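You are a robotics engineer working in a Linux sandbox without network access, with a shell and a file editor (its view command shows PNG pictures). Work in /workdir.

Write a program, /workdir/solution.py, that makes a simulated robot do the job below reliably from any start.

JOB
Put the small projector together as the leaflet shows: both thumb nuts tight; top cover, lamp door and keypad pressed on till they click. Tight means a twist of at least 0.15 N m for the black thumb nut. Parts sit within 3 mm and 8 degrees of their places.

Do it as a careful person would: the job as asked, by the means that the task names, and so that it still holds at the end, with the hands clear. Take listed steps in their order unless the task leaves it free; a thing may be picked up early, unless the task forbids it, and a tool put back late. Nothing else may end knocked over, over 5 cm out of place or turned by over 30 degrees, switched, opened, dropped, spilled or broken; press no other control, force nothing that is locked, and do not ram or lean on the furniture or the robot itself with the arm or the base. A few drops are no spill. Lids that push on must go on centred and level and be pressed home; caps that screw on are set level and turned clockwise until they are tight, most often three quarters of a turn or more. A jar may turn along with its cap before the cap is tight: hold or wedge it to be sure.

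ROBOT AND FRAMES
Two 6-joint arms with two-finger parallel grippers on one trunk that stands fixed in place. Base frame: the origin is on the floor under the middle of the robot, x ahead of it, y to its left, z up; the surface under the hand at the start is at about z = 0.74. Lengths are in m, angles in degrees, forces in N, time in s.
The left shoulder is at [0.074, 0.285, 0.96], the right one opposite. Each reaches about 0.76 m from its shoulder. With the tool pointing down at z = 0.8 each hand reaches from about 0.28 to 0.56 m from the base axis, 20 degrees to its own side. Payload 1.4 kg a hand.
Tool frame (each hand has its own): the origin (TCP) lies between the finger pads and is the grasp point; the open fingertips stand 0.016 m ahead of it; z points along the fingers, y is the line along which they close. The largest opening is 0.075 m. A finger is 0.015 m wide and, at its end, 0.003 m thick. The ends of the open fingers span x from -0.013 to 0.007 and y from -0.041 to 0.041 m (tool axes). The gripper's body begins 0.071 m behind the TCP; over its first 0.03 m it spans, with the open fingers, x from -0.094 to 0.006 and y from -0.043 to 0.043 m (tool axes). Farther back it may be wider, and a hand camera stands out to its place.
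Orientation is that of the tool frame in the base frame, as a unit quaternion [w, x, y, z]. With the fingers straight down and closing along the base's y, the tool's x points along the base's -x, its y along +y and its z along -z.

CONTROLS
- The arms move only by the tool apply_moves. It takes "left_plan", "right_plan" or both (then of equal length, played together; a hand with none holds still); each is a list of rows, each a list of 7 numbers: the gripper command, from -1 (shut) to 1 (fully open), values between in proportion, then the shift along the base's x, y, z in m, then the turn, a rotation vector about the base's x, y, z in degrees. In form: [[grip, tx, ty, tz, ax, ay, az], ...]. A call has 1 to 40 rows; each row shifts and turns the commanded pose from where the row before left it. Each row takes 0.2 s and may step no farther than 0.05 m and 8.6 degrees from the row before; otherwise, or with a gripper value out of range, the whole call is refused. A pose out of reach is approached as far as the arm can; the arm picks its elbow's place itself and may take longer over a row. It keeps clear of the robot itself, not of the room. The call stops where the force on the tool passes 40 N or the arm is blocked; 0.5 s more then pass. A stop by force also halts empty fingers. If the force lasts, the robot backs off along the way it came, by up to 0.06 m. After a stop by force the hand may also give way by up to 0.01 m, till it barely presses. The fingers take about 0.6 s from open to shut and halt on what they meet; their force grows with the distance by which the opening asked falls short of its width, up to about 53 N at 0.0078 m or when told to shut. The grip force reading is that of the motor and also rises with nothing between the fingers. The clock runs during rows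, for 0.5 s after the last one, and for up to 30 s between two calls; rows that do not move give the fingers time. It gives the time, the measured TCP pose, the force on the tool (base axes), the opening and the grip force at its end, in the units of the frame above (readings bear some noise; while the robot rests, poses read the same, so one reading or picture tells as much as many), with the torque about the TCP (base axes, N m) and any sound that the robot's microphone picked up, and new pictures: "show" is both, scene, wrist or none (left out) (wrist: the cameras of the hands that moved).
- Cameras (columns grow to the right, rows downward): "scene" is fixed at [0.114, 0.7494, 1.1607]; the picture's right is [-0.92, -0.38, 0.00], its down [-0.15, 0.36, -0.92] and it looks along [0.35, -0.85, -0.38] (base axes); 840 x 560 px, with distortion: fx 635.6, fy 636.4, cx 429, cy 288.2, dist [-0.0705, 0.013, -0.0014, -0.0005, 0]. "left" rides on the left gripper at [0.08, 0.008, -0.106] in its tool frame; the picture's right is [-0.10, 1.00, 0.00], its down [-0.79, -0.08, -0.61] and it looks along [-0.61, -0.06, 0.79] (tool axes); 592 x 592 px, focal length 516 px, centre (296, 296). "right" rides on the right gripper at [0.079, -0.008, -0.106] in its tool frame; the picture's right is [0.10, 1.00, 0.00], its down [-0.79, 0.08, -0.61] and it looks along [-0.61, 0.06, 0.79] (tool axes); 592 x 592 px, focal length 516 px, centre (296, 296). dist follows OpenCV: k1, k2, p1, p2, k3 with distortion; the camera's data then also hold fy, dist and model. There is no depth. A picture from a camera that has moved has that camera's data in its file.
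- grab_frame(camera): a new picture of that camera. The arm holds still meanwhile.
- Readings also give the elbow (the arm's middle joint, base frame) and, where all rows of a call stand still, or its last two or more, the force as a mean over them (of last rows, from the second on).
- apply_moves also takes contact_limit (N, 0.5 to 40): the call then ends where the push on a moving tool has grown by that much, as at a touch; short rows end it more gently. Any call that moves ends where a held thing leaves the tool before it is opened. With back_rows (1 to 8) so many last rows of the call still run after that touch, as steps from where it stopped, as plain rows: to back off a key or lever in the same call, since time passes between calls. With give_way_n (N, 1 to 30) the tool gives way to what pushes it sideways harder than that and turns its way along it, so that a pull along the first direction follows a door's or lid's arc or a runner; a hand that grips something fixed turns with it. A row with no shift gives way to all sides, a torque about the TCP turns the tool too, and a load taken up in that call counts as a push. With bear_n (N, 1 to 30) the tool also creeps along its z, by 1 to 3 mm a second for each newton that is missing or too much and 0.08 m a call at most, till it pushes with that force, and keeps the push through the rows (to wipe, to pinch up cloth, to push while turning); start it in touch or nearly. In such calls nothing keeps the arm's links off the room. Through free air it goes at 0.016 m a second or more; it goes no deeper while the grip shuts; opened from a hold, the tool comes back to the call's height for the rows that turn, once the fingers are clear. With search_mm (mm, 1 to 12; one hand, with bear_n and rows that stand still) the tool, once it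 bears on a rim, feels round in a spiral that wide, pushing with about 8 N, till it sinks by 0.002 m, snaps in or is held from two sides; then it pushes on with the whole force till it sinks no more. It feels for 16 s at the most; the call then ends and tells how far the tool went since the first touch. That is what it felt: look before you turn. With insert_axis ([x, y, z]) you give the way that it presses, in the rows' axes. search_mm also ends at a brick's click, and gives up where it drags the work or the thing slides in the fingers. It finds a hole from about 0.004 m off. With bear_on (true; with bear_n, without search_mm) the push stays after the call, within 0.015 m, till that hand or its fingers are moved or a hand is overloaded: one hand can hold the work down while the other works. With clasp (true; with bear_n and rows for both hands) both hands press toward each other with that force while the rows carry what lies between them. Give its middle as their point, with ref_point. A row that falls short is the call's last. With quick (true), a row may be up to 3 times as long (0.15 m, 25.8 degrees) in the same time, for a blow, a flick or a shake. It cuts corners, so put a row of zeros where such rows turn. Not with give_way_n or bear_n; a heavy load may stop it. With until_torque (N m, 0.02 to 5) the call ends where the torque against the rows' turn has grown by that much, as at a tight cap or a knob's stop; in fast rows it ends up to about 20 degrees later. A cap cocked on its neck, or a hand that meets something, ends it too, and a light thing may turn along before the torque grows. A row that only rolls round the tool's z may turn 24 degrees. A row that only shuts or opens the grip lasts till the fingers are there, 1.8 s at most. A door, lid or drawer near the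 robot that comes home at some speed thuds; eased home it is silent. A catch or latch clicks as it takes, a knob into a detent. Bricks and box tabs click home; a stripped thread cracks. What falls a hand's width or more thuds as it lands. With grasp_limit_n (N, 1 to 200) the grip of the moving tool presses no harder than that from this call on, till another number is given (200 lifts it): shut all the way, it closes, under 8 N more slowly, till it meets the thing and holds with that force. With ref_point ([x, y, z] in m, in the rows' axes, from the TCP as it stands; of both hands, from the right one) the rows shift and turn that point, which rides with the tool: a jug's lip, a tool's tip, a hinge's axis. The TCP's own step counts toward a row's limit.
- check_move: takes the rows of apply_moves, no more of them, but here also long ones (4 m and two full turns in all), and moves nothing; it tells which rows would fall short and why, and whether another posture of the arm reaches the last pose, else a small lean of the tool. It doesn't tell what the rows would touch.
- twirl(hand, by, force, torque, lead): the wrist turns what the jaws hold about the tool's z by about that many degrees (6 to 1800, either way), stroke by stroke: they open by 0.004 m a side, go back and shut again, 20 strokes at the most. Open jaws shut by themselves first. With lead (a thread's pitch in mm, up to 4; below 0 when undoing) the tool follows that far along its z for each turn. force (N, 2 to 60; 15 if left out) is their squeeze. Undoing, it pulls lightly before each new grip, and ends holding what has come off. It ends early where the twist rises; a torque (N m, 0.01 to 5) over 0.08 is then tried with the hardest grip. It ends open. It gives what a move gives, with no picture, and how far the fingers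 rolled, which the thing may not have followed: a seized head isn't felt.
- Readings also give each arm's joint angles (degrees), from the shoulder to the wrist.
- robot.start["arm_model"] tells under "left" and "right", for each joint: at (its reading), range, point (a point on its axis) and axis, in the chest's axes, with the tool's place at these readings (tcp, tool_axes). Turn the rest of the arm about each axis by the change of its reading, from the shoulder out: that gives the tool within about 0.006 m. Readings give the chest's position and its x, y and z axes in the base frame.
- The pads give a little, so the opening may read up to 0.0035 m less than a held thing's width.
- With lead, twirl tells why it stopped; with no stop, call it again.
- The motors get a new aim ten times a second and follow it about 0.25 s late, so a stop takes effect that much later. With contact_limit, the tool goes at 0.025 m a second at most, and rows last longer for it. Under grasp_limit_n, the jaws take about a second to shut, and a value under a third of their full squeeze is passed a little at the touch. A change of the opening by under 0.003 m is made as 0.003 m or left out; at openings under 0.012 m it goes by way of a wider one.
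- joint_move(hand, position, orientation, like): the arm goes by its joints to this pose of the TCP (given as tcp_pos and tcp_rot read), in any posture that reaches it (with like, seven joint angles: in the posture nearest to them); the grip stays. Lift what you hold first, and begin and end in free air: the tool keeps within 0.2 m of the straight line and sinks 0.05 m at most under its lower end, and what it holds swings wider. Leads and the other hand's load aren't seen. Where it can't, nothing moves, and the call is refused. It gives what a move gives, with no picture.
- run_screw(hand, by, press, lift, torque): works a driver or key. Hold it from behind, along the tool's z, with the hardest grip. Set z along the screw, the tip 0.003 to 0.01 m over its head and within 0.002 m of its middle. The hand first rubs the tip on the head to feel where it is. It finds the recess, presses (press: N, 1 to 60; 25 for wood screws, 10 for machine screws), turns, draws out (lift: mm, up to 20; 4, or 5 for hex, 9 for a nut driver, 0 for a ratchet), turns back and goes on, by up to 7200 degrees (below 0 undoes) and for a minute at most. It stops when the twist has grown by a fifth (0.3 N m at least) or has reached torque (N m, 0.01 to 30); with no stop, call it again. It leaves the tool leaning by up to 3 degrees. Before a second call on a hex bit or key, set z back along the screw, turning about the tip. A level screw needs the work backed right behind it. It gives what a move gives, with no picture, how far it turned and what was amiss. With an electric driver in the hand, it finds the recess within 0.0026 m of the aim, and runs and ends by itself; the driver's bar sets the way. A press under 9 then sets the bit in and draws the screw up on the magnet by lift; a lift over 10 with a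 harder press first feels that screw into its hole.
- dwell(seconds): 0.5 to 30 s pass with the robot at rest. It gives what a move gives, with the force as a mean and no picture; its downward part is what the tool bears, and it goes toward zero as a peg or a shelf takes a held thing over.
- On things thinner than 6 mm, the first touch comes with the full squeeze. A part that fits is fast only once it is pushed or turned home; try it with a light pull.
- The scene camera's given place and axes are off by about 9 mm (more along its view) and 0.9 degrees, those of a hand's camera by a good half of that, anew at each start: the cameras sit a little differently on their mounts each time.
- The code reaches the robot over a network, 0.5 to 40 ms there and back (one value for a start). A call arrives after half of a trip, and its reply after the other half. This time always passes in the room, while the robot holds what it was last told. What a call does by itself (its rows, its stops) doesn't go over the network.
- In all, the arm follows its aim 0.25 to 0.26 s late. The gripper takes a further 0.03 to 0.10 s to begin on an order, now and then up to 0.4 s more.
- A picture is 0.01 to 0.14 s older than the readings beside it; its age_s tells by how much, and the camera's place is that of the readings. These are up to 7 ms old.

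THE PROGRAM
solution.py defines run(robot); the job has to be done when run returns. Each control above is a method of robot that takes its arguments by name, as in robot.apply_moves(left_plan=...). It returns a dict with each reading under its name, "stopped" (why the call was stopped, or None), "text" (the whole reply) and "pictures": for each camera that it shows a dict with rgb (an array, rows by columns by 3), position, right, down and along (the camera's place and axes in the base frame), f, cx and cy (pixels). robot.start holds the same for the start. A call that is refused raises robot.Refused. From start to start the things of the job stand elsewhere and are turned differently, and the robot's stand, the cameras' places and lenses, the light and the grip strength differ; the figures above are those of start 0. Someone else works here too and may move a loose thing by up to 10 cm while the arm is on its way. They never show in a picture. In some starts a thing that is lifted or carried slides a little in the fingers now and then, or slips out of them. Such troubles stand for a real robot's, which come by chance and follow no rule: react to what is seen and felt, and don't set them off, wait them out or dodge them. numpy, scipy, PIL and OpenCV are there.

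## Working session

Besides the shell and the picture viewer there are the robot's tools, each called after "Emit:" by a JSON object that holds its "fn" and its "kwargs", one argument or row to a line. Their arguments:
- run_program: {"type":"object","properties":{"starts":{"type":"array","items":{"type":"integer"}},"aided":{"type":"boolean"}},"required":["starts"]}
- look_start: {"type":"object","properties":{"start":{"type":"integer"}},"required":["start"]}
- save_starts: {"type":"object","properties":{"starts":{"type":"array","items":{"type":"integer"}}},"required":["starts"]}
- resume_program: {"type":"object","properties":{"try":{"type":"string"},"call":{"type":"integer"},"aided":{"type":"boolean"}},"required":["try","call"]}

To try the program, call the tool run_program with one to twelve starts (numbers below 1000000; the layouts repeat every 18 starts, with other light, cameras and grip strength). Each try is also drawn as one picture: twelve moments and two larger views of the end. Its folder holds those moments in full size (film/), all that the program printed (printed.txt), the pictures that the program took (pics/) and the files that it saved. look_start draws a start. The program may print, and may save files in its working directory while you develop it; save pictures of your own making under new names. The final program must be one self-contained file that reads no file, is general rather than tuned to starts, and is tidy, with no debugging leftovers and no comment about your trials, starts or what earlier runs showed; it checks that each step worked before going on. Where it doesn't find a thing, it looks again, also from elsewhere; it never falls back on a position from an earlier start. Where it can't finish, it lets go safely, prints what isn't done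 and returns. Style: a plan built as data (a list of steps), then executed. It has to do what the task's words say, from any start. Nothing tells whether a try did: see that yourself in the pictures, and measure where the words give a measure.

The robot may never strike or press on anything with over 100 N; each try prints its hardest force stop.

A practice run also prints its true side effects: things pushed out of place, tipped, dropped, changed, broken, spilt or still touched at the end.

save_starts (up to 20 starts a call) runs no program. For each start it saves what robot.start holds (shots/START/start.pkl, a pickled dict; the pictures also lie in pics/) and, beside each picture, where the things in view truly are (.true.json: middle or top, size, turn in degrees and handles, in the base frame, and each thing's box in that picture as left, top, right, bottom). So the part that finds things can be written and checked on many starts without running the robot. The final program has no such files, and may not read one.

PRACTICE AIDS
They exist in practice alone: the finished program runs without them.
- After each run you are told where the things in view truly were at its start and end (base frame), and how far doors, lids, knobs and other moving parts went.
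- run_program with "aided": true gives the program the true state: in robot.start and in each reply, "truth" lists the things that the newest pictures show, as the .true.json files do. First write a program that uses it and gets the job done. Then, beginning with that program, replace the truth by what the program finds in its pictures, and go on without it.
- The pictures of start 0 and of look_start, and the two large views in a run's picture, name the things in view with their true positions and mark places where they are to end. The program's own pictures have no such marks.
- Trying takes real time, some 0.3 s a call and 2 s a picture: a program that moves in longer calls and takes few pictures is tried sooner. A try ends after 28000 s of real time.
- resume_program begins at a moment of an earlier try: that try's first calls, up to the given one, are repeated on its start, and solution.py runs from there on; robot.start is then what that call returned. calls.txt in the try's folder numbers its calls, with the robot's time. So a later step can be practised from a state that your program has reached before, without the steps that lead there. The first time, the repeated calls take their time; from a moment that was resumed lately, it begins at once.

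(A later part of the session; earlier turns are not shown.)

View /workdir/v/scenes0.jpg

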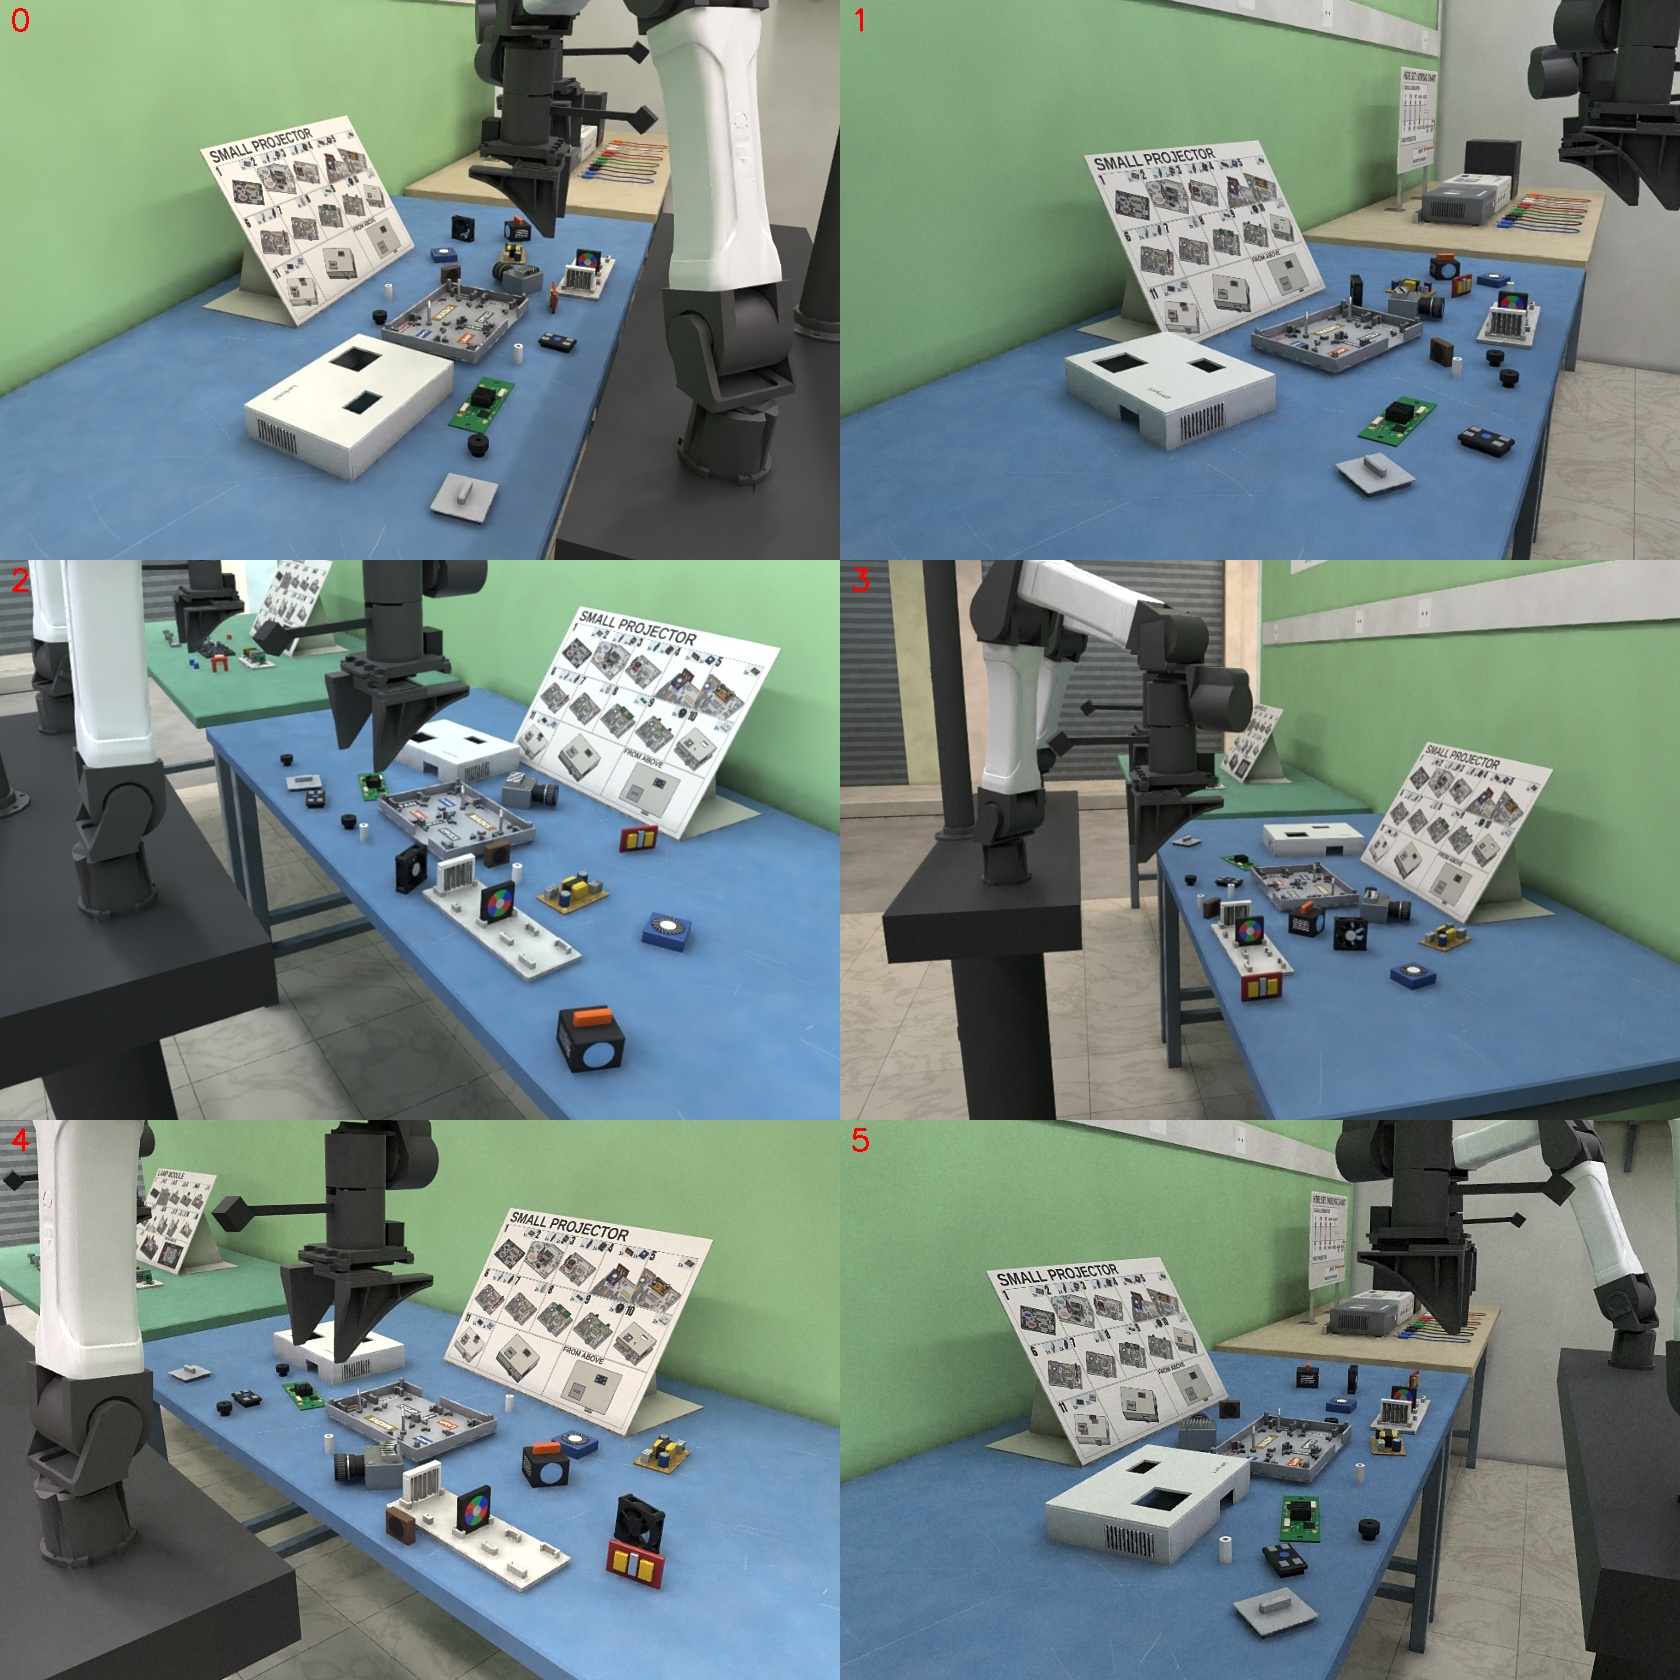

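View /workdir/v/scenes2.jpg

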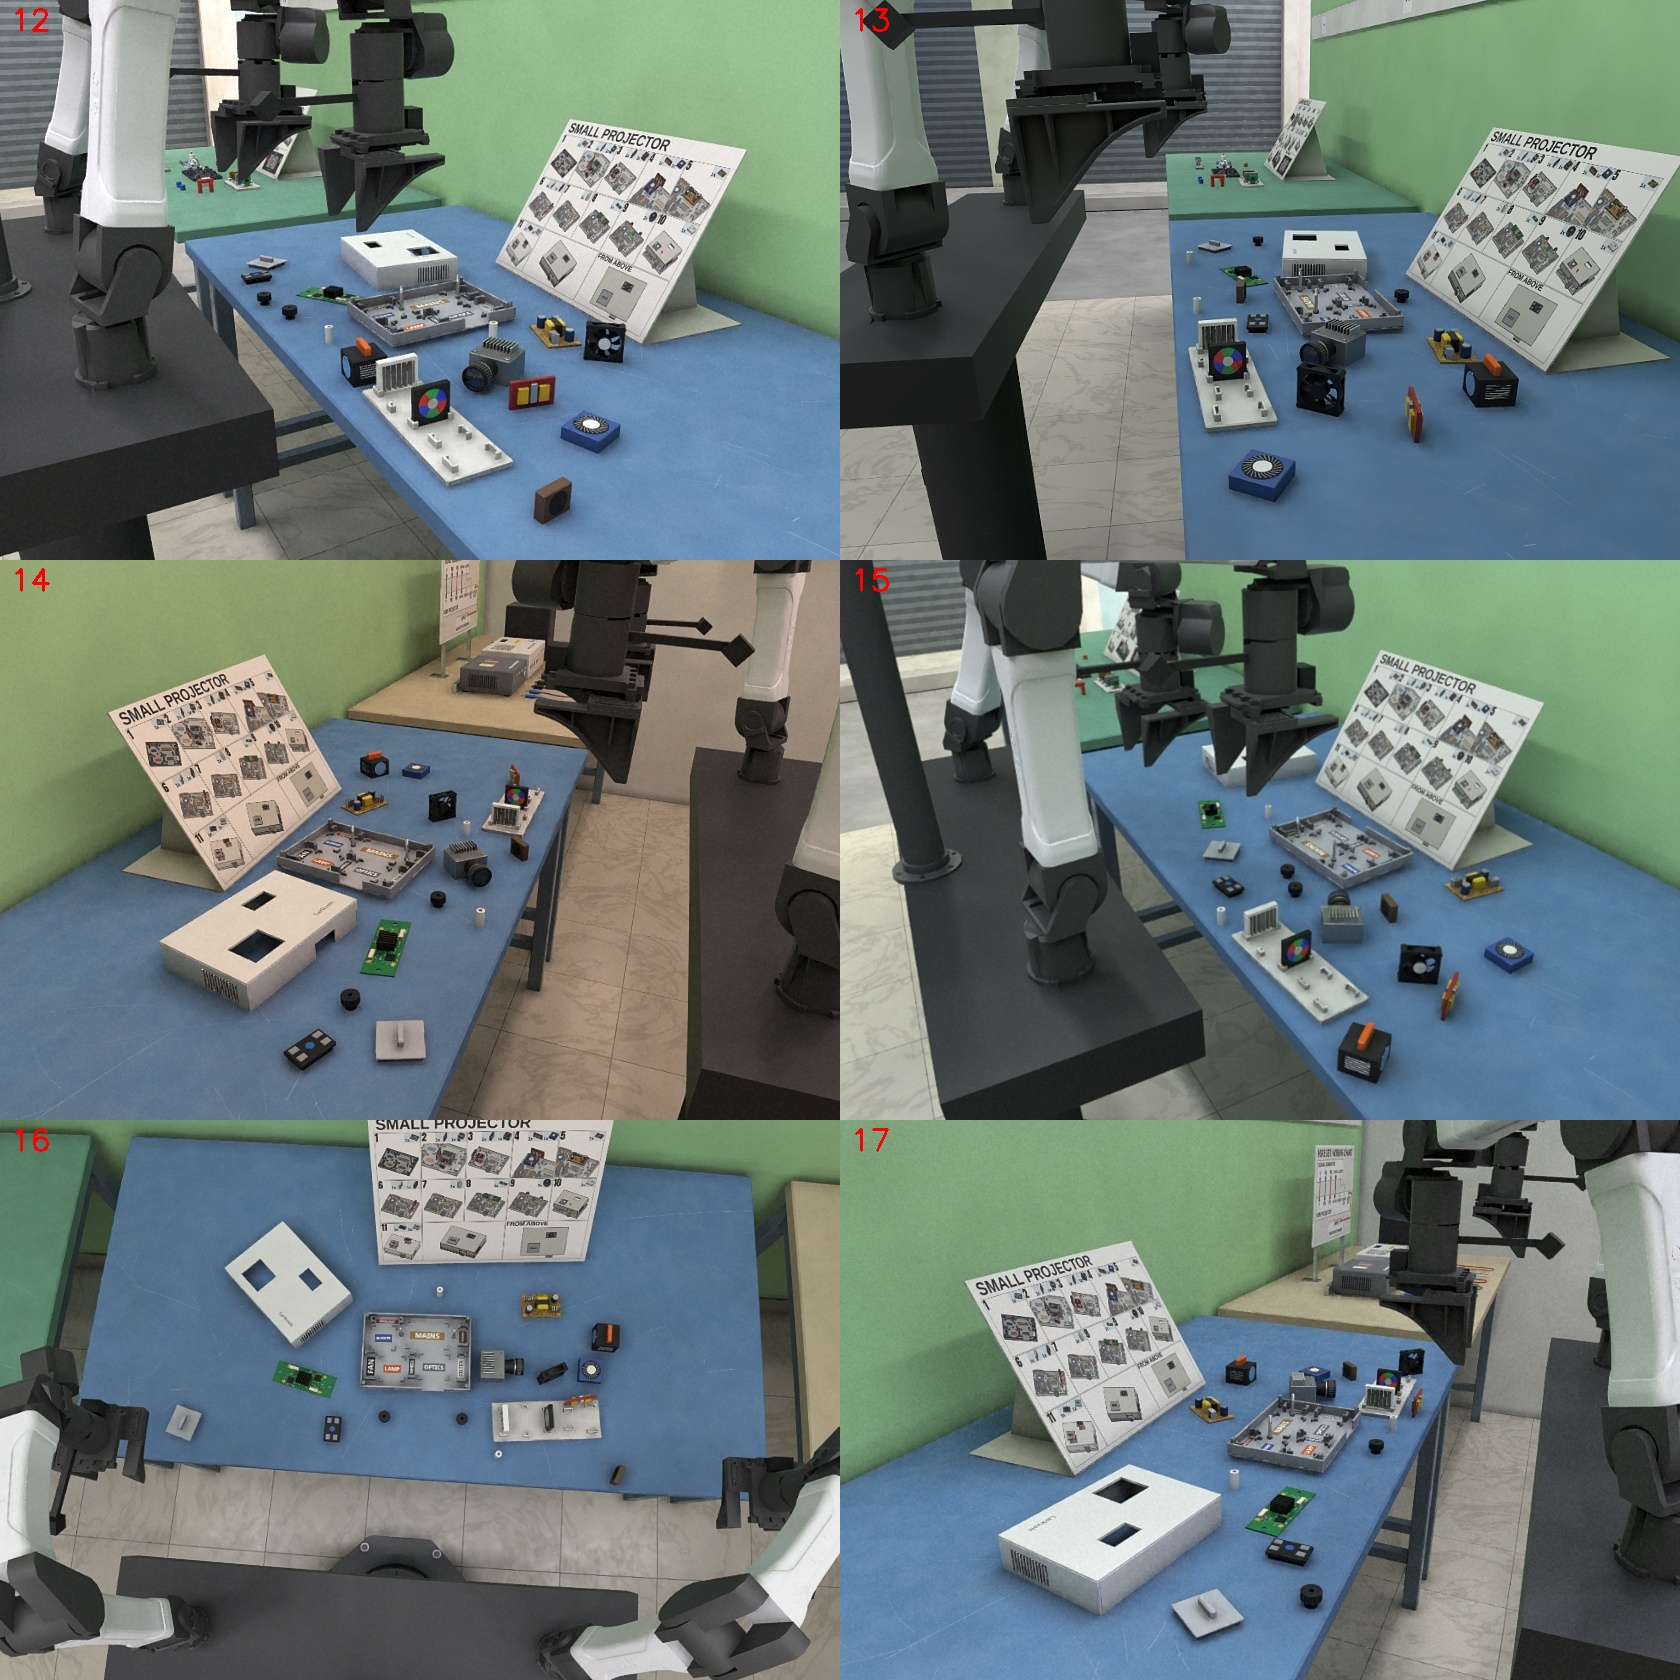

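```bash
cd /workdir; cat > kin0.py <<'EOF'
import pickle, numpy as np
from scipy.spatial.transform import Rotation as Rot
np.set_printoptions(precision=4,suppress=True,linewidth=160)
def zero_model(m):
    at=np.radians(m['at']); P=np.array(m['point']); A=np.array(m['axis'])
    tcp=np.array(m['tcp']); R=np.array(m['tool_axes']).T
    P=P.copy();A=A.copy()
    tgt=np.radians([0,0,0,90,0,90,0])
    for i in range(7):
        if i==2: continue
        a=A[i]/np.linalg.norm(A[i])
        Q=Rot.from_rotvec(a*(tgt[i]-at[i])).as_matrix()
        for j in range(i+1,7):
            P[j]=P[i]+Q@(P[j]-P[i]); A[j]=Q@A[j]
        tcp=P[i]+Q@(tcp-P[i]); R=Q@R
    return P,A,tcp,R
for s in (0,1,5):
    st=pickle.load(open(f'shots/{s}/start.pkl','rb'))
    for h in ('left','right'):
        P,A,t,R=zero_model(st['arm_model'][h])
        print(s,h); print(np.hstack([P,A])); print(t); print(R.ravel())
EOF
python3 kin0.py
```

```text
0 left
[[ 0.06    0.3    -0.0409  0.      0.     -1.    ]
 [ 0.08    0.3    -0.     -0.0001  1.      0.    ]
 [ 0.08    0.3    -0.      0.      0.      0.    ]
 [ 0.08    0.3     0.264  -0.0001  1.      0.    ]
 [ 0.325   0.3     0.324  -0.0001  1.      0.    ]
 [ 0.399   0.3     0.3635 -0.     -0.0001  1.    ]
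 [ 0.4343  0.3     0.324  -1.     -0.0001 -0.0001]]
[0.5653 0.3    0.2801]
[ 0.0001 -0.0001  1.     -0.      1.      0.0001 -1.     -0.0001  0.0001]
0 right
[[ 0.06   -0.3    -0.0409  0.      0.      1.    ]
 [ 0.08   -0.3     0.     -0.0001  1.      0.    ]
 [ 0.08   -0.3     0.      0.      0.      0.    ]
 [ 0.08   -0.3     0.264  -0.0001  1.      0.    ]
 [ 0.325  -0.3     0.324  -0.0001  1.     -0.    ]
 [ 0.3989 -0.3     0.3634  0.      0.     -1.    ]
 [ 0.4343 -0.3     0.324   1.      0.0001  0.0001]]
[ 0.5653 -0.3     0.28  ]
[ 0.0001 -0.0001  1.      0.0001  1.      0.0001 -1.     -0.      0.0001]
1 left
[[ 0.06    0.3    -0.0409  0.      0.     -1.    ]
 [ 0.08    0.3    -0.     -0.0001  1.      0.    ]
 [ 0.08    0.3    -0.      0.      0.      0.    ]
 [ 0.08    0.3     0.264  -0.0001  1.      0.    ]
 [ 0.3249  0.3     0.324  -0.0001  1.     -0.    ]
 [ 0.3989  0.3     0.3636 -0.0001 -0.      1.    ]
 [ 0.4342  0.3     0.3241 -1.     -0.     -0.0001]]
[0.5652 0.3    0.2801]
[ 0.0001 -0.      1.      0.0001  1.      0.     -1.      0.0001  0.0001]
1 right
[[ 0.06   -0.3    -0.0409  0.      0.      1.    ]
 [ 0.08   -0.3     0.      0.      1.      0.    ]
 [ 0.08   -0.3     0.      0.      0.      0.    ]
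 [ 0.0799 -0.3     0.264   0.      1.     -0.    ]
 [ 0.325  -0.3     0.324   0.      1.     -0.    ]
 [ 0.399  -0.3     0.3635  0.     -0.     -1.    ]
 [ 0.4343 -0.2999  0.324   1.      0.      0.0001]]
[ 0.5652 -0.2999  0.2801]
[ 0.     -0.      1.     -0.      1.      0.     -1.      0.      0.0001]
5 left
[[ 0.06    0.3    -0.0409  0.      0.     -1.    ]
 [ 0.08    0.3     0.      0.      1.      0.    ]
 [ 0.08    0.3     0.      0.      0.      0.    ]
 [ 0.0801  0.3     0.264   0.      1.      0.    ]
 [ 0.325   0.2999  0.3239  0.      1.     -0.    ]
 [ 0.3989  0.3     0.3635  0.0001 -0.      1.    ]
 [ 0.4343  0.3     0.324  -1.     -0.      0.0001]]
[0.5653 0.3    0.28  ]
[-0.0001 -0.      1.     -0.      1.      0.     -1.      0.     -0.0001]
5 right
[[ 0.06   -0.3    -0.0409  0.      0.      1.    ]
 [ 0.08   -0.3     0.     -0.      1.      0.    ]
 [ 0.08   -0.3     0.      0.      0.      0.    ]
 [ 0.08   -0.3     0.264  -0.      1.      0.    ]
 [ 0.325  -0.2999  0.324  -0.      1.      0.    ]
 [ 0.3989 -0.3     0.3635  0.0001  0.0001 -1.    ]
 [ 0.4342 -0.3     0.324   1.     -0.      0.    ]]
[ 0.5652 -0.3     0.28  ]
[ 0.      0.      1.      0.0001  1.     -0.     -1.      0.0001  0.    ]
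```

```bash
cd /workdir; mkdir -p dev; cat > dev/base.py <<'EOF'
import numpy as np, cv2, pickle, json
from scipy.spatial.transform import Rotation as Rot
np.set_printoptions(precision=4,suppress=True,linewidth=160)
def quat_R(q): return Rot.from_quat([q[1],q[2],q[3],q[0]]).as_matrix()
def R_quat(R):
    q=Rot.from_matrix(R).as_quat(); return [q[3],q[0],q[1],q[2]]
def rx(d): return Rot.from_euler('x',d,degrees=True).as_matrix()
def ry(d): return Rot.from_euler('y',d,degrees=True).as_matrix()
def rz(d): return Rot.from_euler('z',d,degrees=True).as_matrix()
DOWN=np.diag([-1.,1,-1])
def tool(yaw,tilt=0,roll=0):
    "yaw: heading of the hand (0: camera on the robot's side), tilt: fingers lean forward"
    return rz(yaw)@ry(-tilt)@rx(roll)@DOWN
SIDE={'left':1,'right':-1}
LO=np.array([-148,-88,2,-88,2,-118.]);HI=np.array([173,118,175,88,178,118.])
def fk(hand,q):
    s=SIDE[hand]
    R=rz(-s*q[0]); p=np.array([0.06,0.3*s,0.96])+R@[0.02,0,0]
    R=R@ry(q[1]); p=p+R@[0,0,0.264]
    R=R@ry(q[2]-90); p=p+R@[0.245,0,0.06]
    R=R@ry(q[3]); p=p+R@[0.074,0,0]
    R=R@rz(s*(q[4]-90))@rx(-s*q[5]); p=p+R@[0.1663,0,-0.044]
    return p,R@np.array([[0,0,1],[0,1,0],[-1,0,0.]])
def ik(hand,p,R):
    s=SIDE[hand]
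    W=p-0.1663*R[:,2]-0.044*R[:,0]-[0.06,0.3*s,0.96]
    a=np.degrees(np.arctan2(W[1],W[0])); Rl=rz(-a)@R
    z=Rl[:,2]; pitch=np.degrees(np.arctan2(-z[2],z[0])); side=np.degrees(np.arcsin(z[1]))
    M=(ry(pitch)@rz(side)).T@Rl; roll=np.degrees(np.arctan2(M[2,1],M[1,1]))
    r=np.hypot(W[0],W[1])-0.02-0.074*np.cos(np.radians(pitch)); h=W[2]+0.074*np.sin(np.radians(pitch))
    d=np.hypot(r,h); l1,l2=0.264,np.hypot(0.245,0.06)
    c=(d*d-l1*l1-l2*l2)/(2*l1*l2)
    if c>1: return None,d
    e=np.degrees(np.arccos(c)); q2=np.degrees(np.arctan2(r,h))-np.degrees(np.arctan2(l2*np.sin(np.radians(e)),l1+l2*c))
    q4=e+np.degrees(np.arctan2(0.06,0.245))
    return np.array([-s*a,q2,q4,pitch-q2-(q4-90),90+s*side,-s*roll]),d
def camK(pic): return np.array([[pic['f'],0,pic['cx']],[0,pic.get('fy',pic['f']),pic['cy']],[0,0,1.]])
def camR(pic): return np.array([pic['right'],pic['down'],pic['along']]).T
def backproj(pic,uv,z):
    d=camR(pic)@np.array([(uv[0]-pic['cx'])/pic['f'],(uv[1]-pic['cy'])/pic['f'],1]); o=np.array(pic['position'])
    return o+d*(z-o[2])/d[2]
EOF
python3 -c "
import sys; sys.path.insert(0,'dev')
from base import *
for s in (0,1,5):
  st=pickle.load(open(f'shots/{s}/start.pkl','rb'))
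  for h in SIDE:
    q=np.delete(st[h+'_joint angles'],2); p,R=fk(h,q)
    print(p,st[h+'_tcp_pos'],np.abs(R-quat_R(st[h+'_tcp_rot'])).max(), q, ik(h,p,R))
    pic=st['pictures'][h]; Rt=quat_R(st[h+'_tcp_rot'])
    print('  cam',Rt.T@(pic['position']-np.array(st[h+'_tcp_pos'])),(Rt.T@camR(pic)).T.ravel(),pic['f'],pic['cx'],pic['cy'],pic.get('dist'))
st=pickle.load(open(f'shots/0/start.pkl','rb'))
print(backproj(st['pictures']['left'],(326,444),0.74),backproj(st['pictures']['right'],(140,395),0.74))
for s in range(18):
  st=pickle.load(open(f'shots/{s}/start.pkl','rb'))
  print(s,[(h,st['pictures'][h]['f'],st['pictures'][h]['rgb'].shape[:2],st['pictures'][h].get('dist')) for h in st['pictures']])
"

```

```text
[0.27   0.0319 0.9598] [0.2697, 0.0316, 0.9595] 0.0024954741419016776 [46.7 22.1 82.7 75.7 90.3 46.5] (array([46.7, 22.1, 82.7, 75.7, 90.3, 46.5]), np.float64(0.4256539600543179))
  cam [ 0.0802  0.0091 -0.1072] [-0.0978  0.9953 -0.0022 -0.7857 -0.0786 -0.6137 -0.6108 -0.0584  0.7896] 516.0 296.0 296.0 None
[ 0.2879 -0.1699  1.0172] [0.2876, -0.1703, 1.0176] 0.0010986813839894316 [25.4  6.7 89.  84.1 89.7 25.5] (array([25.4,  6.7, 89. , 84.1, 89.7, 25.5]), np.float64(0.40896676916258323))
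  cam [ 0.0792 -0.0077 -0.106 ] [ 0.0961  0.9954 -0.0019 -0.7866  0.0748 -0.6128 -0.6099  0.0605  0.7902] 516.0 296.0 296.0 None
[0.2903 0.1653 0.9929] [0.29, 0.1653, 0.9927] 0.0001360032900486652 [26.   7.4 93.8 78.9 89.7 26. ] (array([26. ,  7.4, 93.8, 78.9, 89.7, 26. ]), np.float64(0.3954214950653898))
  cam [ 0.0804  0.0078 -0.1071] [-0.0964  0.9953  0.     -0.7865 -0.0761 -0.6129 -0.61   -0.0591  0.7902] 516.0 296.0 296.0 None
[ 0.3192 -0.0995  0.958 ] [0.3194, -0.0991, 0.9581] 0.0003339634070290247 [33.3 19.9 86.1 73.6 89.6 33.2] (array([33.3, 19.9, 86.1, 73.6, 89.6, 33.2]), np.float64(0.4168046256388818))
  cam [ 0.0794 -0.008  -0.106 ] [ 0.0981  0.9951  0.0007 -0.7864  0.078  -0.6128 -0.6098  0.0597  0.7903] 516.0 296.0 296.0 None
[0.2931 0.1603 0.9817] [0.2932, 0.1602, 0.9822] 0.0013181807567985739 [26.6  8.3 95.3 76.4 89.7 26.6] (array([26.6,  8.3, 95.3, 76.4, 89.7, 26.6]), np.float64(0.39104539282083406))
  cam [ 0.0807  0.0086 -0.107 ] [-0.0985  0.9951 -0.0006 -0.7858 -0.0782 -0.6135 -0.6107 -0.0602  0.7897] 516.0 296.0 296.0 None
[ 0.3397 -0.5109  0.9564] [0.3398, -0.5107, 0.9562] 0.002761408971382953 [-32.7  24.8  79.6  74.8  90.9 -32.7] (array([-32.7,  24.8,  79.6,  74.8,  90.9, -32.7]), np.float64(0.4333964707112651))
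  cam [ 0.0796 -0.0078 -0.1062] [ 0.0968  0.9953  0.0017 -0.7869  0.0776 -0.6123 -0.6095  0.0579  0.7907] 516.0 296.0 296.0 None
[0.6349 0.0285 0.74  ] [ 0.6587 -0.3059  0.74  ]
0 [('scene', 635.6, (560, 840), array([-0.0705,  0.013 , -0.0014, -0.0005,  0.    ])), ('right', 516.0, (592, 592), None), ('left', 516.0, (592, 592), None)]
1 [('scene', 716.7, (560, 840), array([-0.0705,  0.013 , -0.0014, -0.0005,  0.    ])), ('right', 516.0, (592, 592), None), ('left', 516.0, (592, 592), None)]
2 [('scene', 716.7, (560, 840), array([-0.0705,  0.013 , -0.0014, -0.0005,  0.    ])), ('right', 516.0, (592, 592), None), ('left', 516.0, (592, 592), None)]
3 [('scene', 716.7, (560, 840), array([-0.0705,  0.013 , -0.0014, -0.0005,  0.    ])), ('right', 516.0, (592, 592), None), ('left', 516.0, (592, 592), None)]
4 [('scene', 716.7, (560, 840), array([-0.0705,  0.013 , -0.0014, -0.0005,  0.    ])), ('right', 516.0, (592, 592), None), ('left', 516.0, (592, 592), None)]
5 [('scene', 656.2, (560, 840), array([-0.0705,  0.013 , -0.0014, -0.0005,  0.    ])), ('right', 516.0, (592, 592), None), ('left', 516.0, (592, 592), None)]
6 [('scene', 608.2, (560, 840), array([-0.0705,  0.013 , -0.0014, -0.0005,  0.    ])), ('right', 516.0, (592, 592), None), ('left', 516.0, (592, 592), None)]
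7 [('scene', 660.0, (560, 840), array([-0.0705,  0.013 , -0.0014, -0.0005,  0.    ])), ('right', 516.0, (592, 592), None), ('left', 516.0, (592, 592), None)]
8 [('scene', 716.7, (560, 840), array([-0.0705,  0.013 , -0.0014, -0.0005,  0.    ])), ('right', 516.0, (592, 592), None), ('left', 516.0, (592, 592), None)]
9 [('scene', 637.8, (560, 840), array([-0.0705,  0.013 , -0.0014, -0.0005,  0.    ])), ('right', 516.0, (592, 592), None), ('left', 516.0, (592, 592), None)]
10 [('scene', 705.5, (560, 840), array([-0.0705,  0.013 , -0.0014, -0.0005,  0.    ])), ('right', 516.0, (592, 592), None), ('left', 516.0, (592, 592), None)]
11 [('scene', 716.7, (560, 840), array([-0.0705,  0.013 , -0.0014, -0.0005,  0.    ])), ('right', 516.0, (592, 592), None), ('left', 516.0, (592, 592), None)]
12 [('scene', 699.4, (560, 840), array([-0.0705,  0.013 , -0.0014, -0.0005,  0.    ])), ('right', 516.0, (592, 592), None), ('left', 516.0, (592, 592), None)]
13 [('scene', 638.5, (560, 840), array([-0.0705,  0.013 , -0.0014, -0.0005,  0.    ])), ('right', 516.0, (592, 592), None), ('left', 516.0, (592, 592), None)]
14 [('scene', 642.5, (560, 840), array([-0.0705,  0.013 , -0.0014, -0.0005,  0.    ])), ('right', 516.0, (592, 592), None), ('left', 516.0, (592, 592), None)]
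15 [('scene', 675.5, (560, 840), array([-0.0705,  0.013 , -0.0014, -0.0005,  0.    ])), ('right', 516.0, (592, 592), None), ('left', 516.0, (592, 592), None)]
16 [('scene', 606.3, (560, 840), array([-0.0705,  0.013 , -0.0014, -0.0005,  0.    ])), ('right', 516.0, (592, 592), None), ('left', 516.0, (592, 592), None)]
17 [('scene', 685.6, (560, 840), array([-0.0705,  0.013 , -0.0014, -0.0005,  0.    ])), ('right', 516.0, (592, 592), None), ('left', 516.0, (592, 592), None)]
```

```bash
cd /workdir; cat > dev/mv0.py <<'EOF'
class Arm0:
    def __init__(s,robot,hand):
        s.r=robot;s.h=hand;s.upd(robot.start);s.cp=s.p.copy();s.cR=s.R.copy();s.g=1
    def upd(s,o):
        s.o=o;s.p=np.array(o[s.h+'_tcp_pos']);s.R=quat_R(o[s.h+'_tcp_rot'])
    def go(s,p,R=None,g=None,step=0.03,hold=0,frm='cmd',**kw):
        if g is not None: s.g=g
        p0,R0=(s.cp,s.cR) if frm=='cmd' else (s.p,s.R)
        R=R0 if R is None else R
        d=np.array(p)-p0; w=np.degrees(Rot.from_matrix(R@R0.T).as_rotvec())
        n=int(max(1,np.ceil(np.linalg.norm(d)/step),np.ceil(np.linalg.norm(w)/8)))
        rows=[[s.g,*(d/n),*(w/n)]]*n+[[s.g,0,0,0,0,0,0]]*hold
        o=s.r.apply_moves(**{s.h+'_plan':[[float(x) for x in r] for r in rows]},**kw)
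        s.upd(o);s.cp=np.array(p,float);s.cR=R
        print(s.h,'cmd',s.cp,'err mm',(s.p-s.cp)*1000,'deg',np.degrees(Rot.from_matrix(s.R@R.T).as_rotvec()).round(2),'F',o[s.h+'_contact_force'],'t',o['time_s'],o['stopped'])
        return o
EOF
cat > dev/e1.py <<'EOF'
def run(robot):
    print(robot.start.keys()); print(robot.start.get('truth'))
    print([a for a in dir(robot) if not a.startswith('_')])
    r=Arm0(robot,'right')
    o=r.go([0.5,-0.25,1.0],tool(0,45)); print(o['text']); 
    o=robot.grab_frame(camera='right'); print(o['text'],o.keys())
    for k in range(3): r.go(r.cp)
    for z in (0.99,0.92,0.86):
        for y in (-0.06,-0.16,-0.26):
            r.go([0.655+(z-0.92)*0.6,y,z],tool(0,45)); robot.grab_frame(camera='right')
    print(robot.check_move(right_plan=[[1,0.3,0,0,0,0,0]]))
EOF
cat dev/base.py dev/mv0.py dev/e1.py > solution.py
```

```text
(no output)
```

Emit:
{"fn": "run_program", "kwargs": {
  "starts": [0],
  "aided": true
}}

```text
start 0: the program ran to its end; ended at 19 s after 24 calls; force stops 0; side effects: none; picture: runs/003_start0/film.png
truly, at the start (base frame, m): projector bottom case middle [0.421, -0.072, 0.764], turned -96.0 degrees; optical unit middle [0.386, -0.263, 0.761], turned 63.0 degrees; colour wheel cassette middle [0.275, -0.355, 0.771], turned 0.0 degrees; lamp cartridge middle [0.458, -0.535, 0.764], turned 36.0 degrees; exhaust fan middle [0.565, -0.481, 0.765], turned -16.0 degrees; lamp blower middle [0.558, -0.351, 0.748], turned 33.0 degrees; ballast card middle [0.303, -0.2, 0.758], turned -75.0 degrees; mains board middle [0.432, -0.411, 0.752], turned 102.0 degrees; small loudspeaker middle [0.499, -0.239, 0.755], turned 51.0 degrees; pleated filter middle [0.275, -0.271, 0.769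], turned 0.0 degrees; video board middle [0.316, 0.122, 0.748], turned -92.0 degrees; board spacer middle [0.57, -0.13, 0.752], turned -97.0 degrees; board spacer middle [0.307, -0.001, 0.752], turned -175.0 degrees; black thumb nut middle [0.539, -0.036, 0.749], turned -8.0 degrees; black thumb nut middle [0.29, 0.217, 0.749], turned -119.0 degrees; projector top cover middle [0.451, 0.198, 0.761], turned 81.0 degrees
truly, at the end (base frame, m): projector bottom case middle [0.421, -0.072, 0.764], turned -96.0 degrees; optical unit middle [0.386, -0.263, 0.761], turned 63.0 degrees; colour wheel cassette middle [0.275, -0.355, 0.771], turned 0.0 degrees; lamp cartridge middle [0.458, -0.535, 0.764], turned 36.0 degrees; exhaust fan middle [0.565, -0.481, 0.765], turned -16.0 degrees; lamp blower middle [0.558, -0.351, 0.748], turned 33.0 degrees; ballast card middle [0.303, -0.2, 0.758], turned -75.0 degrees; mains board middle [0.432, -0.411, 0.752], turned 102.0 degrees; small loudspeaker middle [0.499, -0.239, 0.755], turned 51.0 degrees; pleated filter middle [0.275, -0.271, 0.769], turned 0.0 degrees; video board middle [0.316, 0.122, 0.748], turned -92.0 degrees; board spacer middle [0.57, -0.13, 0.752], turned -97.0 degrees; board spacer middle [0.307, -0.001, 0.752], turned -175.0 degrees; black thumb nut middle [0.539, -0.036, 0.749], turned -8.0 degrees; black thumb nut middle [0.29, 0.217, 0.749], turned -119.0 degrees; projector top cover middle [0.451, 0.198, 0.761], turned 81.0 degrees
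and would fall short': 'row 1 (row 1: the arm is stretched; short by 0.143 m and 0.0 degrees; no clear posture reaches the last pose from here)', 'truth': [{'name': 'projector bottom case', 'centre': [0.421, -0.072, 0.764], 'size': [0.21, 0.15, 0.048], 'yaw': -96.0, 'tilt': 0, 'foot_top_z': [0.74, 0.788]}, {'name': 'optical unit', 'centre': [0.386, -0.263, 0.761], 'size': [0.056, 0.083, 0.043], 'yaw': 63.0, 'tilt': 0, 'foot_top_z': [0.74, 0.783]}, {'name': 'colour wheel cassette', 'centre': [0.275, -0.355, 0.771], 'size': [0.044, 0.008, 0.046], 'yaw': 0.0, 'tilt': 0, 'foot_top_z': [0.748, 0.794]}, {'name': 'lamp cartridge', 'centre': [0.458, -0.535, 0.764], 'size': [0.046, 0.046, 0.048], 'yaw': 36.0, 'tilt': 0, 'foot_top_z': [0.74, 0.788]}, {'name': 'exhaust fan', 'centre': [0.565, -0.481, 0.765], 'size': [0.05, 0.015, 0.05], 'yaw': -16.0, 'tilt': 0, 'foot_top_z': [0.74, 0.79]}, {'name': 'lamp blower', 'centre': [0.558, -0.351, 0.748], 'size': [0.046, 0.046, 0.016], 'yaw': 33.0, 'tilt': 0, 'foot_top_z': [0.74, 0.756]}, {'name': 'ballast card', 'centre': [0.303, -0.2, 0.758], 'size': [0.056, 0.012, 0.036], 'yaw': -75.0, 'tilt': 0, 'foot_top_z': [0.74, 0.776]}, {'name': 'mains board', 'centre': [0.432, -0.411, 0.752], 'size': [0.08, 0.05, 0.024], 'yaw': 102.0, 'tilt': 0, 'foot_top_z': [0.74, 0.763]}, {'name': 'small loudspeaker', 'centre': [0.499, -0.239, 0.755], 'size': [0.036, 0.012, 0.03], 'yaw': 51.0, 'tilt': 0, 'foot_top_z': [0.74, 0.77]}, {'name': 'pleated filter', 'centre': [0.275, -0.271, 0.769], 'size': [0.05, 0.01, 0.042], 'yaw': 0.0, 'tilt': 0, 'foot_top_z': [0.748, 0.79]}, {'name': 'video board', 'centre': [0.316, 0.122, 0.748], 'size': [0.12, 0.044, 0.016], 'yaw': -92.0, 'tilt': 0, 'foot_top_z': [0.74, 0.756]}, {'name': 'board spacer', 'centre': [0.57, -0.13,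 0.752], 'size': [0.012, 0.012, 0.024], 'yaw': -97.0, 'tilt': 0, 'foot_top_z': [0.74, 0.764]}, {'name': 'board spacer', 'centre': [0.307, -0.001, 0.752], 'size': [0.012, 0.012, 0.024], 'yaw': -175.0, 'tilt': 0, 'foot_top_z': [0.74, 0.764]}, {'name': 'black thumb nut', 'centre': [0.539, -0.036, 0.749], 'size': [0.023, 0.023, 0.018], 'yaw': -8.0, 'tilt': 0, 'foot_top_z': [0.74, 0.758]}, {'name': 'black thumb nut', 'centre': [0.29, 0.217, 0.749], 'size': [0.023, 0.023, 0.018], 'yaw': -119.0, 'tilt': 0, 'foot_top_z': [0.74, 0.758]}, {'name': 'projector top cover', 'centre': [0.451, 0.198, 0.761], 'size': [0.21, 0.15, 0.043], 'yaw': 81.0, 'tilt': 0, 'foot_top_z': [0.74, 0.783]}], 'pictures': {}}
```

```bash
cd /workdir; ls -R runs/003_start0 | head -70; cut -c1-420 runs/003_start0/printed.txt | head -70; cat runs/003_start0/calls.txt | cut -c1-200 | head -8
```

```text
runs/003_start0:
calls.txt
film
film.png
pics
printed.txt
solution.py

runs/003_start0/film:
00_0s.png
01_0s.png
02_6s.png
03_6s.png
04_6s.png
05_13s.png
06_13s.png
07_19s.png
08_19s.png
09_19s.png
10_19s.png
11_19s.png

runs/003_start0/pics:
000_left.json
000_left.png
000_right.json
000_right.png
000_scene.json
000_scene.png
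002_right.json
002_right.png
008_right.json
008_right.png
010_right.json
010_right.png
012_right.json
012_right.png
014_right.json
014_right.png
017_right.json
017_right.png
019_right.json
019_right.png
021_right.json
021_right.png
023_right.json
023_right.png
026_right.json
026_right.png
dict_keys(['stopped', 'text', 'time_s', 'left_tcp_pos', 'left_tcp_rot', 'left_contact_force', 'left_wrist_torque', 'left_opening', 'left_grasp_force', 'left_joint angles', 'left_elbow', 'right_tcp_pos', 'right_tcp_rot', 'right_contact_force', 'right_wrist_torque', 'right_opening', 'right_grasp_force', 'right_joint angles', 'right_elbow', 'chest position', 'chest axes', 'truth', 'pictures', 'arm_model'])
[{'name': 'projector bottom case', 'centre': [0.421, -0.072, 0.764], 'size': [0.21, 0.15, 0.048], 'yaw': -96.0, 'tilt': 0, 'foot_top_z': [0.74, 0.788]}, {'name': 'optical unit', 'centre': [0.386, -0.263, 0.761], 'size': [0.056, 0.083, 0.043], 'yaw': 63.0, 'tilt': 0, 'foot_top_z': [0.74, 0.783]}, {'name': 'colour wheel cassette', 'centre': [0.275, -0.355, 0.771], 'size': [0.044, 0.008, 0.046], 'yaw': 0.0, 'tilt': 0, '
['Refused', 'start']
right cmd [ 0.5  -0.25  1.  ] err mm [-0.2  1.   3.1] deg [-0.04 -0.28  0.11] F [-0.3, -0.2, 1.9] t 2.2 None
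time_s: 2.2
left_tcp_pos: [0.2697, 0.0317, 0.9595]
left_tcp_rot: [-0.002, 0.003, 1.0, 0.005]
left_contact_force: [-0.5, 0.2, 0.4]
left_wrist_torque: [0.0, -0.01, -0.01]
left_opening: 0.0751
left_grasp_force: 0.0
left_joint angles: [46.7, 22.1, 0.0, 82.7, 75.7, 90.3, 46.4]
left_elbow: [0.142, 0.213, 1.2049]
right_tcp_pos: [0.4998, -0.249, 1.0031]
right_tcp_rot: [0.385, -0.001, 0.923, 0.0]
right_contact_force: [-0.3, -0.2, 1.9]
right_wrist_torque: [0.02, 0.04, -0.06]
right_opening: 0.0751
right_grasp_force: 0.0
right_joint angles: [8.2, 7.0, 0.0, 100.9, 27.0, 95.8, 5.8]
right_elbow: [0.1119, -0.2919, 1.2219]
right joints allow a turn about the tool's z of: [110.0, -120.0]
chest position: [-0.0, -0.0001, 0.9599]
chest axes: [[1.0, 0.0, 0.0], [0.0, 1.0, 0.0], [0.0, 0.0, 1.0]]
taken dict_keys(['stopped', 'text', 'taken', 'truth', 'pictures'])
right cmd [ 0.5  -0.25  1.  ] err mm [-0.3  1.1  3.3] deg [ 0.   -0.28  0.  ] F [0.7, 0.0, 0.9] t 2.9 None
right cmd [ 0.5  -0.25  1.  ] err mm [-0.3  1.1  3.3] deg [ 0.   -0.28  0.  ] F [-0.1, 0.1, 0.0] t 3.6 None
right cmd [ 0.5  -0.25  1.  ] err mm [-0.3  1.1  3.2] deg [ 0.   -0.28  0.  ] F [-0.3, -0.6, 0.2] t 4.4 None
right cmd [ 0.697 -0.06   0.99 ] err mm [-53.3 -51.7   9.1] deg [ 0.38 -1.16  0.28] F [-6.3, -2.6, -1.1] t 6.5 None
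right cmd [ 0.697 -0.16   0.99 ] err mm [-56.6 -51.   -6.5] deg [-0.42  1.42 -0.18] F [10.5, 2.2, 3.1] t 7.8 None
right cmd [ 0.697 -0.26   0.99 ] err mm [-55.2 -52.   -4.3] deg [-0.17  0.69 -0.19] F [6.0, 0.0, 0.6] t 9.2 None
right cmd [ 0.655 -0.06   0.92 ] err mm [-55.1 -52.    3.1] deg [-0.13  0.23  0.32] F [4.6, 0.7, -0.6] t 11.3 None
right cmd [ 0.655 -0.16   0.92 ] err mm [-54.  -51.5  -0.9] deg [-0.21  0.44 -0.09] F [7.5, 1.8, -0.4] t 12.7 None
right cmd [ 0.655 -0.26   0.92 ] err mm [-54.7 -50.9  -1.6] deg [-0.11  0.48 -0.04] F [1.5, 0.4, 0.2] t 14.1 None
right cmd [ 0.619 -0.06   0.86 ] err mm [-56.5 -52.5   3.1] deg [-0.13  0.23  0.32] F [-6.5, -3.8, 1.0] t 16.2 None
right cmd [ 0.619 -0.16   0.86 ] err mm [-53.5 -51.   -0.8] deg [-0.32  0.33 -0.13] F [4.8, 1.4, -0.3] t 17.5 None
right cmd [ 0.619 -0.26   0.86 ] err mm [-54.6 -51.9  -0.4] deg [-0.11  0.48 -0.04] F [4.8, 1.4, 0.0] t 18.9 None
{'stopped': None, 'text': 'right hand would fall short: row 1 (row 1: the arm is stretched; short by 0.143 m and 0.0 degrees; no clear posture reaches the last pose from here)', 'right hand would fall short': 'row 1 (row 1: the arm is stretched; short by 0.143 m and 0.0 degrees; no clear posture reaches the last pose from here)', 'truth': [{'name': 'projector bottom case', 'centre': [0.421, -0.072, 0.764], 'size': [0
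1 2.2 s apply_moves
2 2.2 s grab_frame
3 2.9 s apply_moves
4 3.6 s apply_moves
5 4.4 s apply_moves
6 6.5 s apply_moves
7 6.5 s grab_frame
8 7.8 s apply_moves
```

```bash
cd /workdir; cat > mont.py <<'EOF'
import sys,cv2,numpy as np
out=sys.argv[1]; cols=int(sys.argv[2]); sc=float(sys.argv[3]); fs=sys.argv[4:]
ims=[]
for f in fs:
    rot=f.endswith('@'); f=f.rstrip('@')
    im=cv2.imread(f)
    if rot: im=im[::-1,::-1].copy()
    if sc!=1: im=cv2.resize(im,None,fx=sc,fy=sc,interpolation=cv2.INTER_CUBIC if sc>1 else cv2.INTER_AREA)
    cv2.putText(im,f.split('/')[-1][:-4],(4,16),0,0.55,(0,255,255),2); ims.append(im)
H=max(i.shape[0] for i in ims);W=max(i.shape[1] for i in ims)
ims=[cv2.copyMakeBorder(i,0,H-i.shape[0],0,W-i.shape[1],0) for i in ims]
while len(ims)%cols: ims.append(np.zeros_like(ims[0]))
cv2.imwrite(out,np.vstack([np.hstack(ims[i:i+cols]) for i in range(0,len(ims),cols)]))
EOF
P=runs/003_start0/pics; python3 mont.py v/a.jpg 3 1 $(for n in 008 010 012 014 017 019 021 023 026; do echo $P/${n}_right.png@; done)
```

```text
(no output)
```

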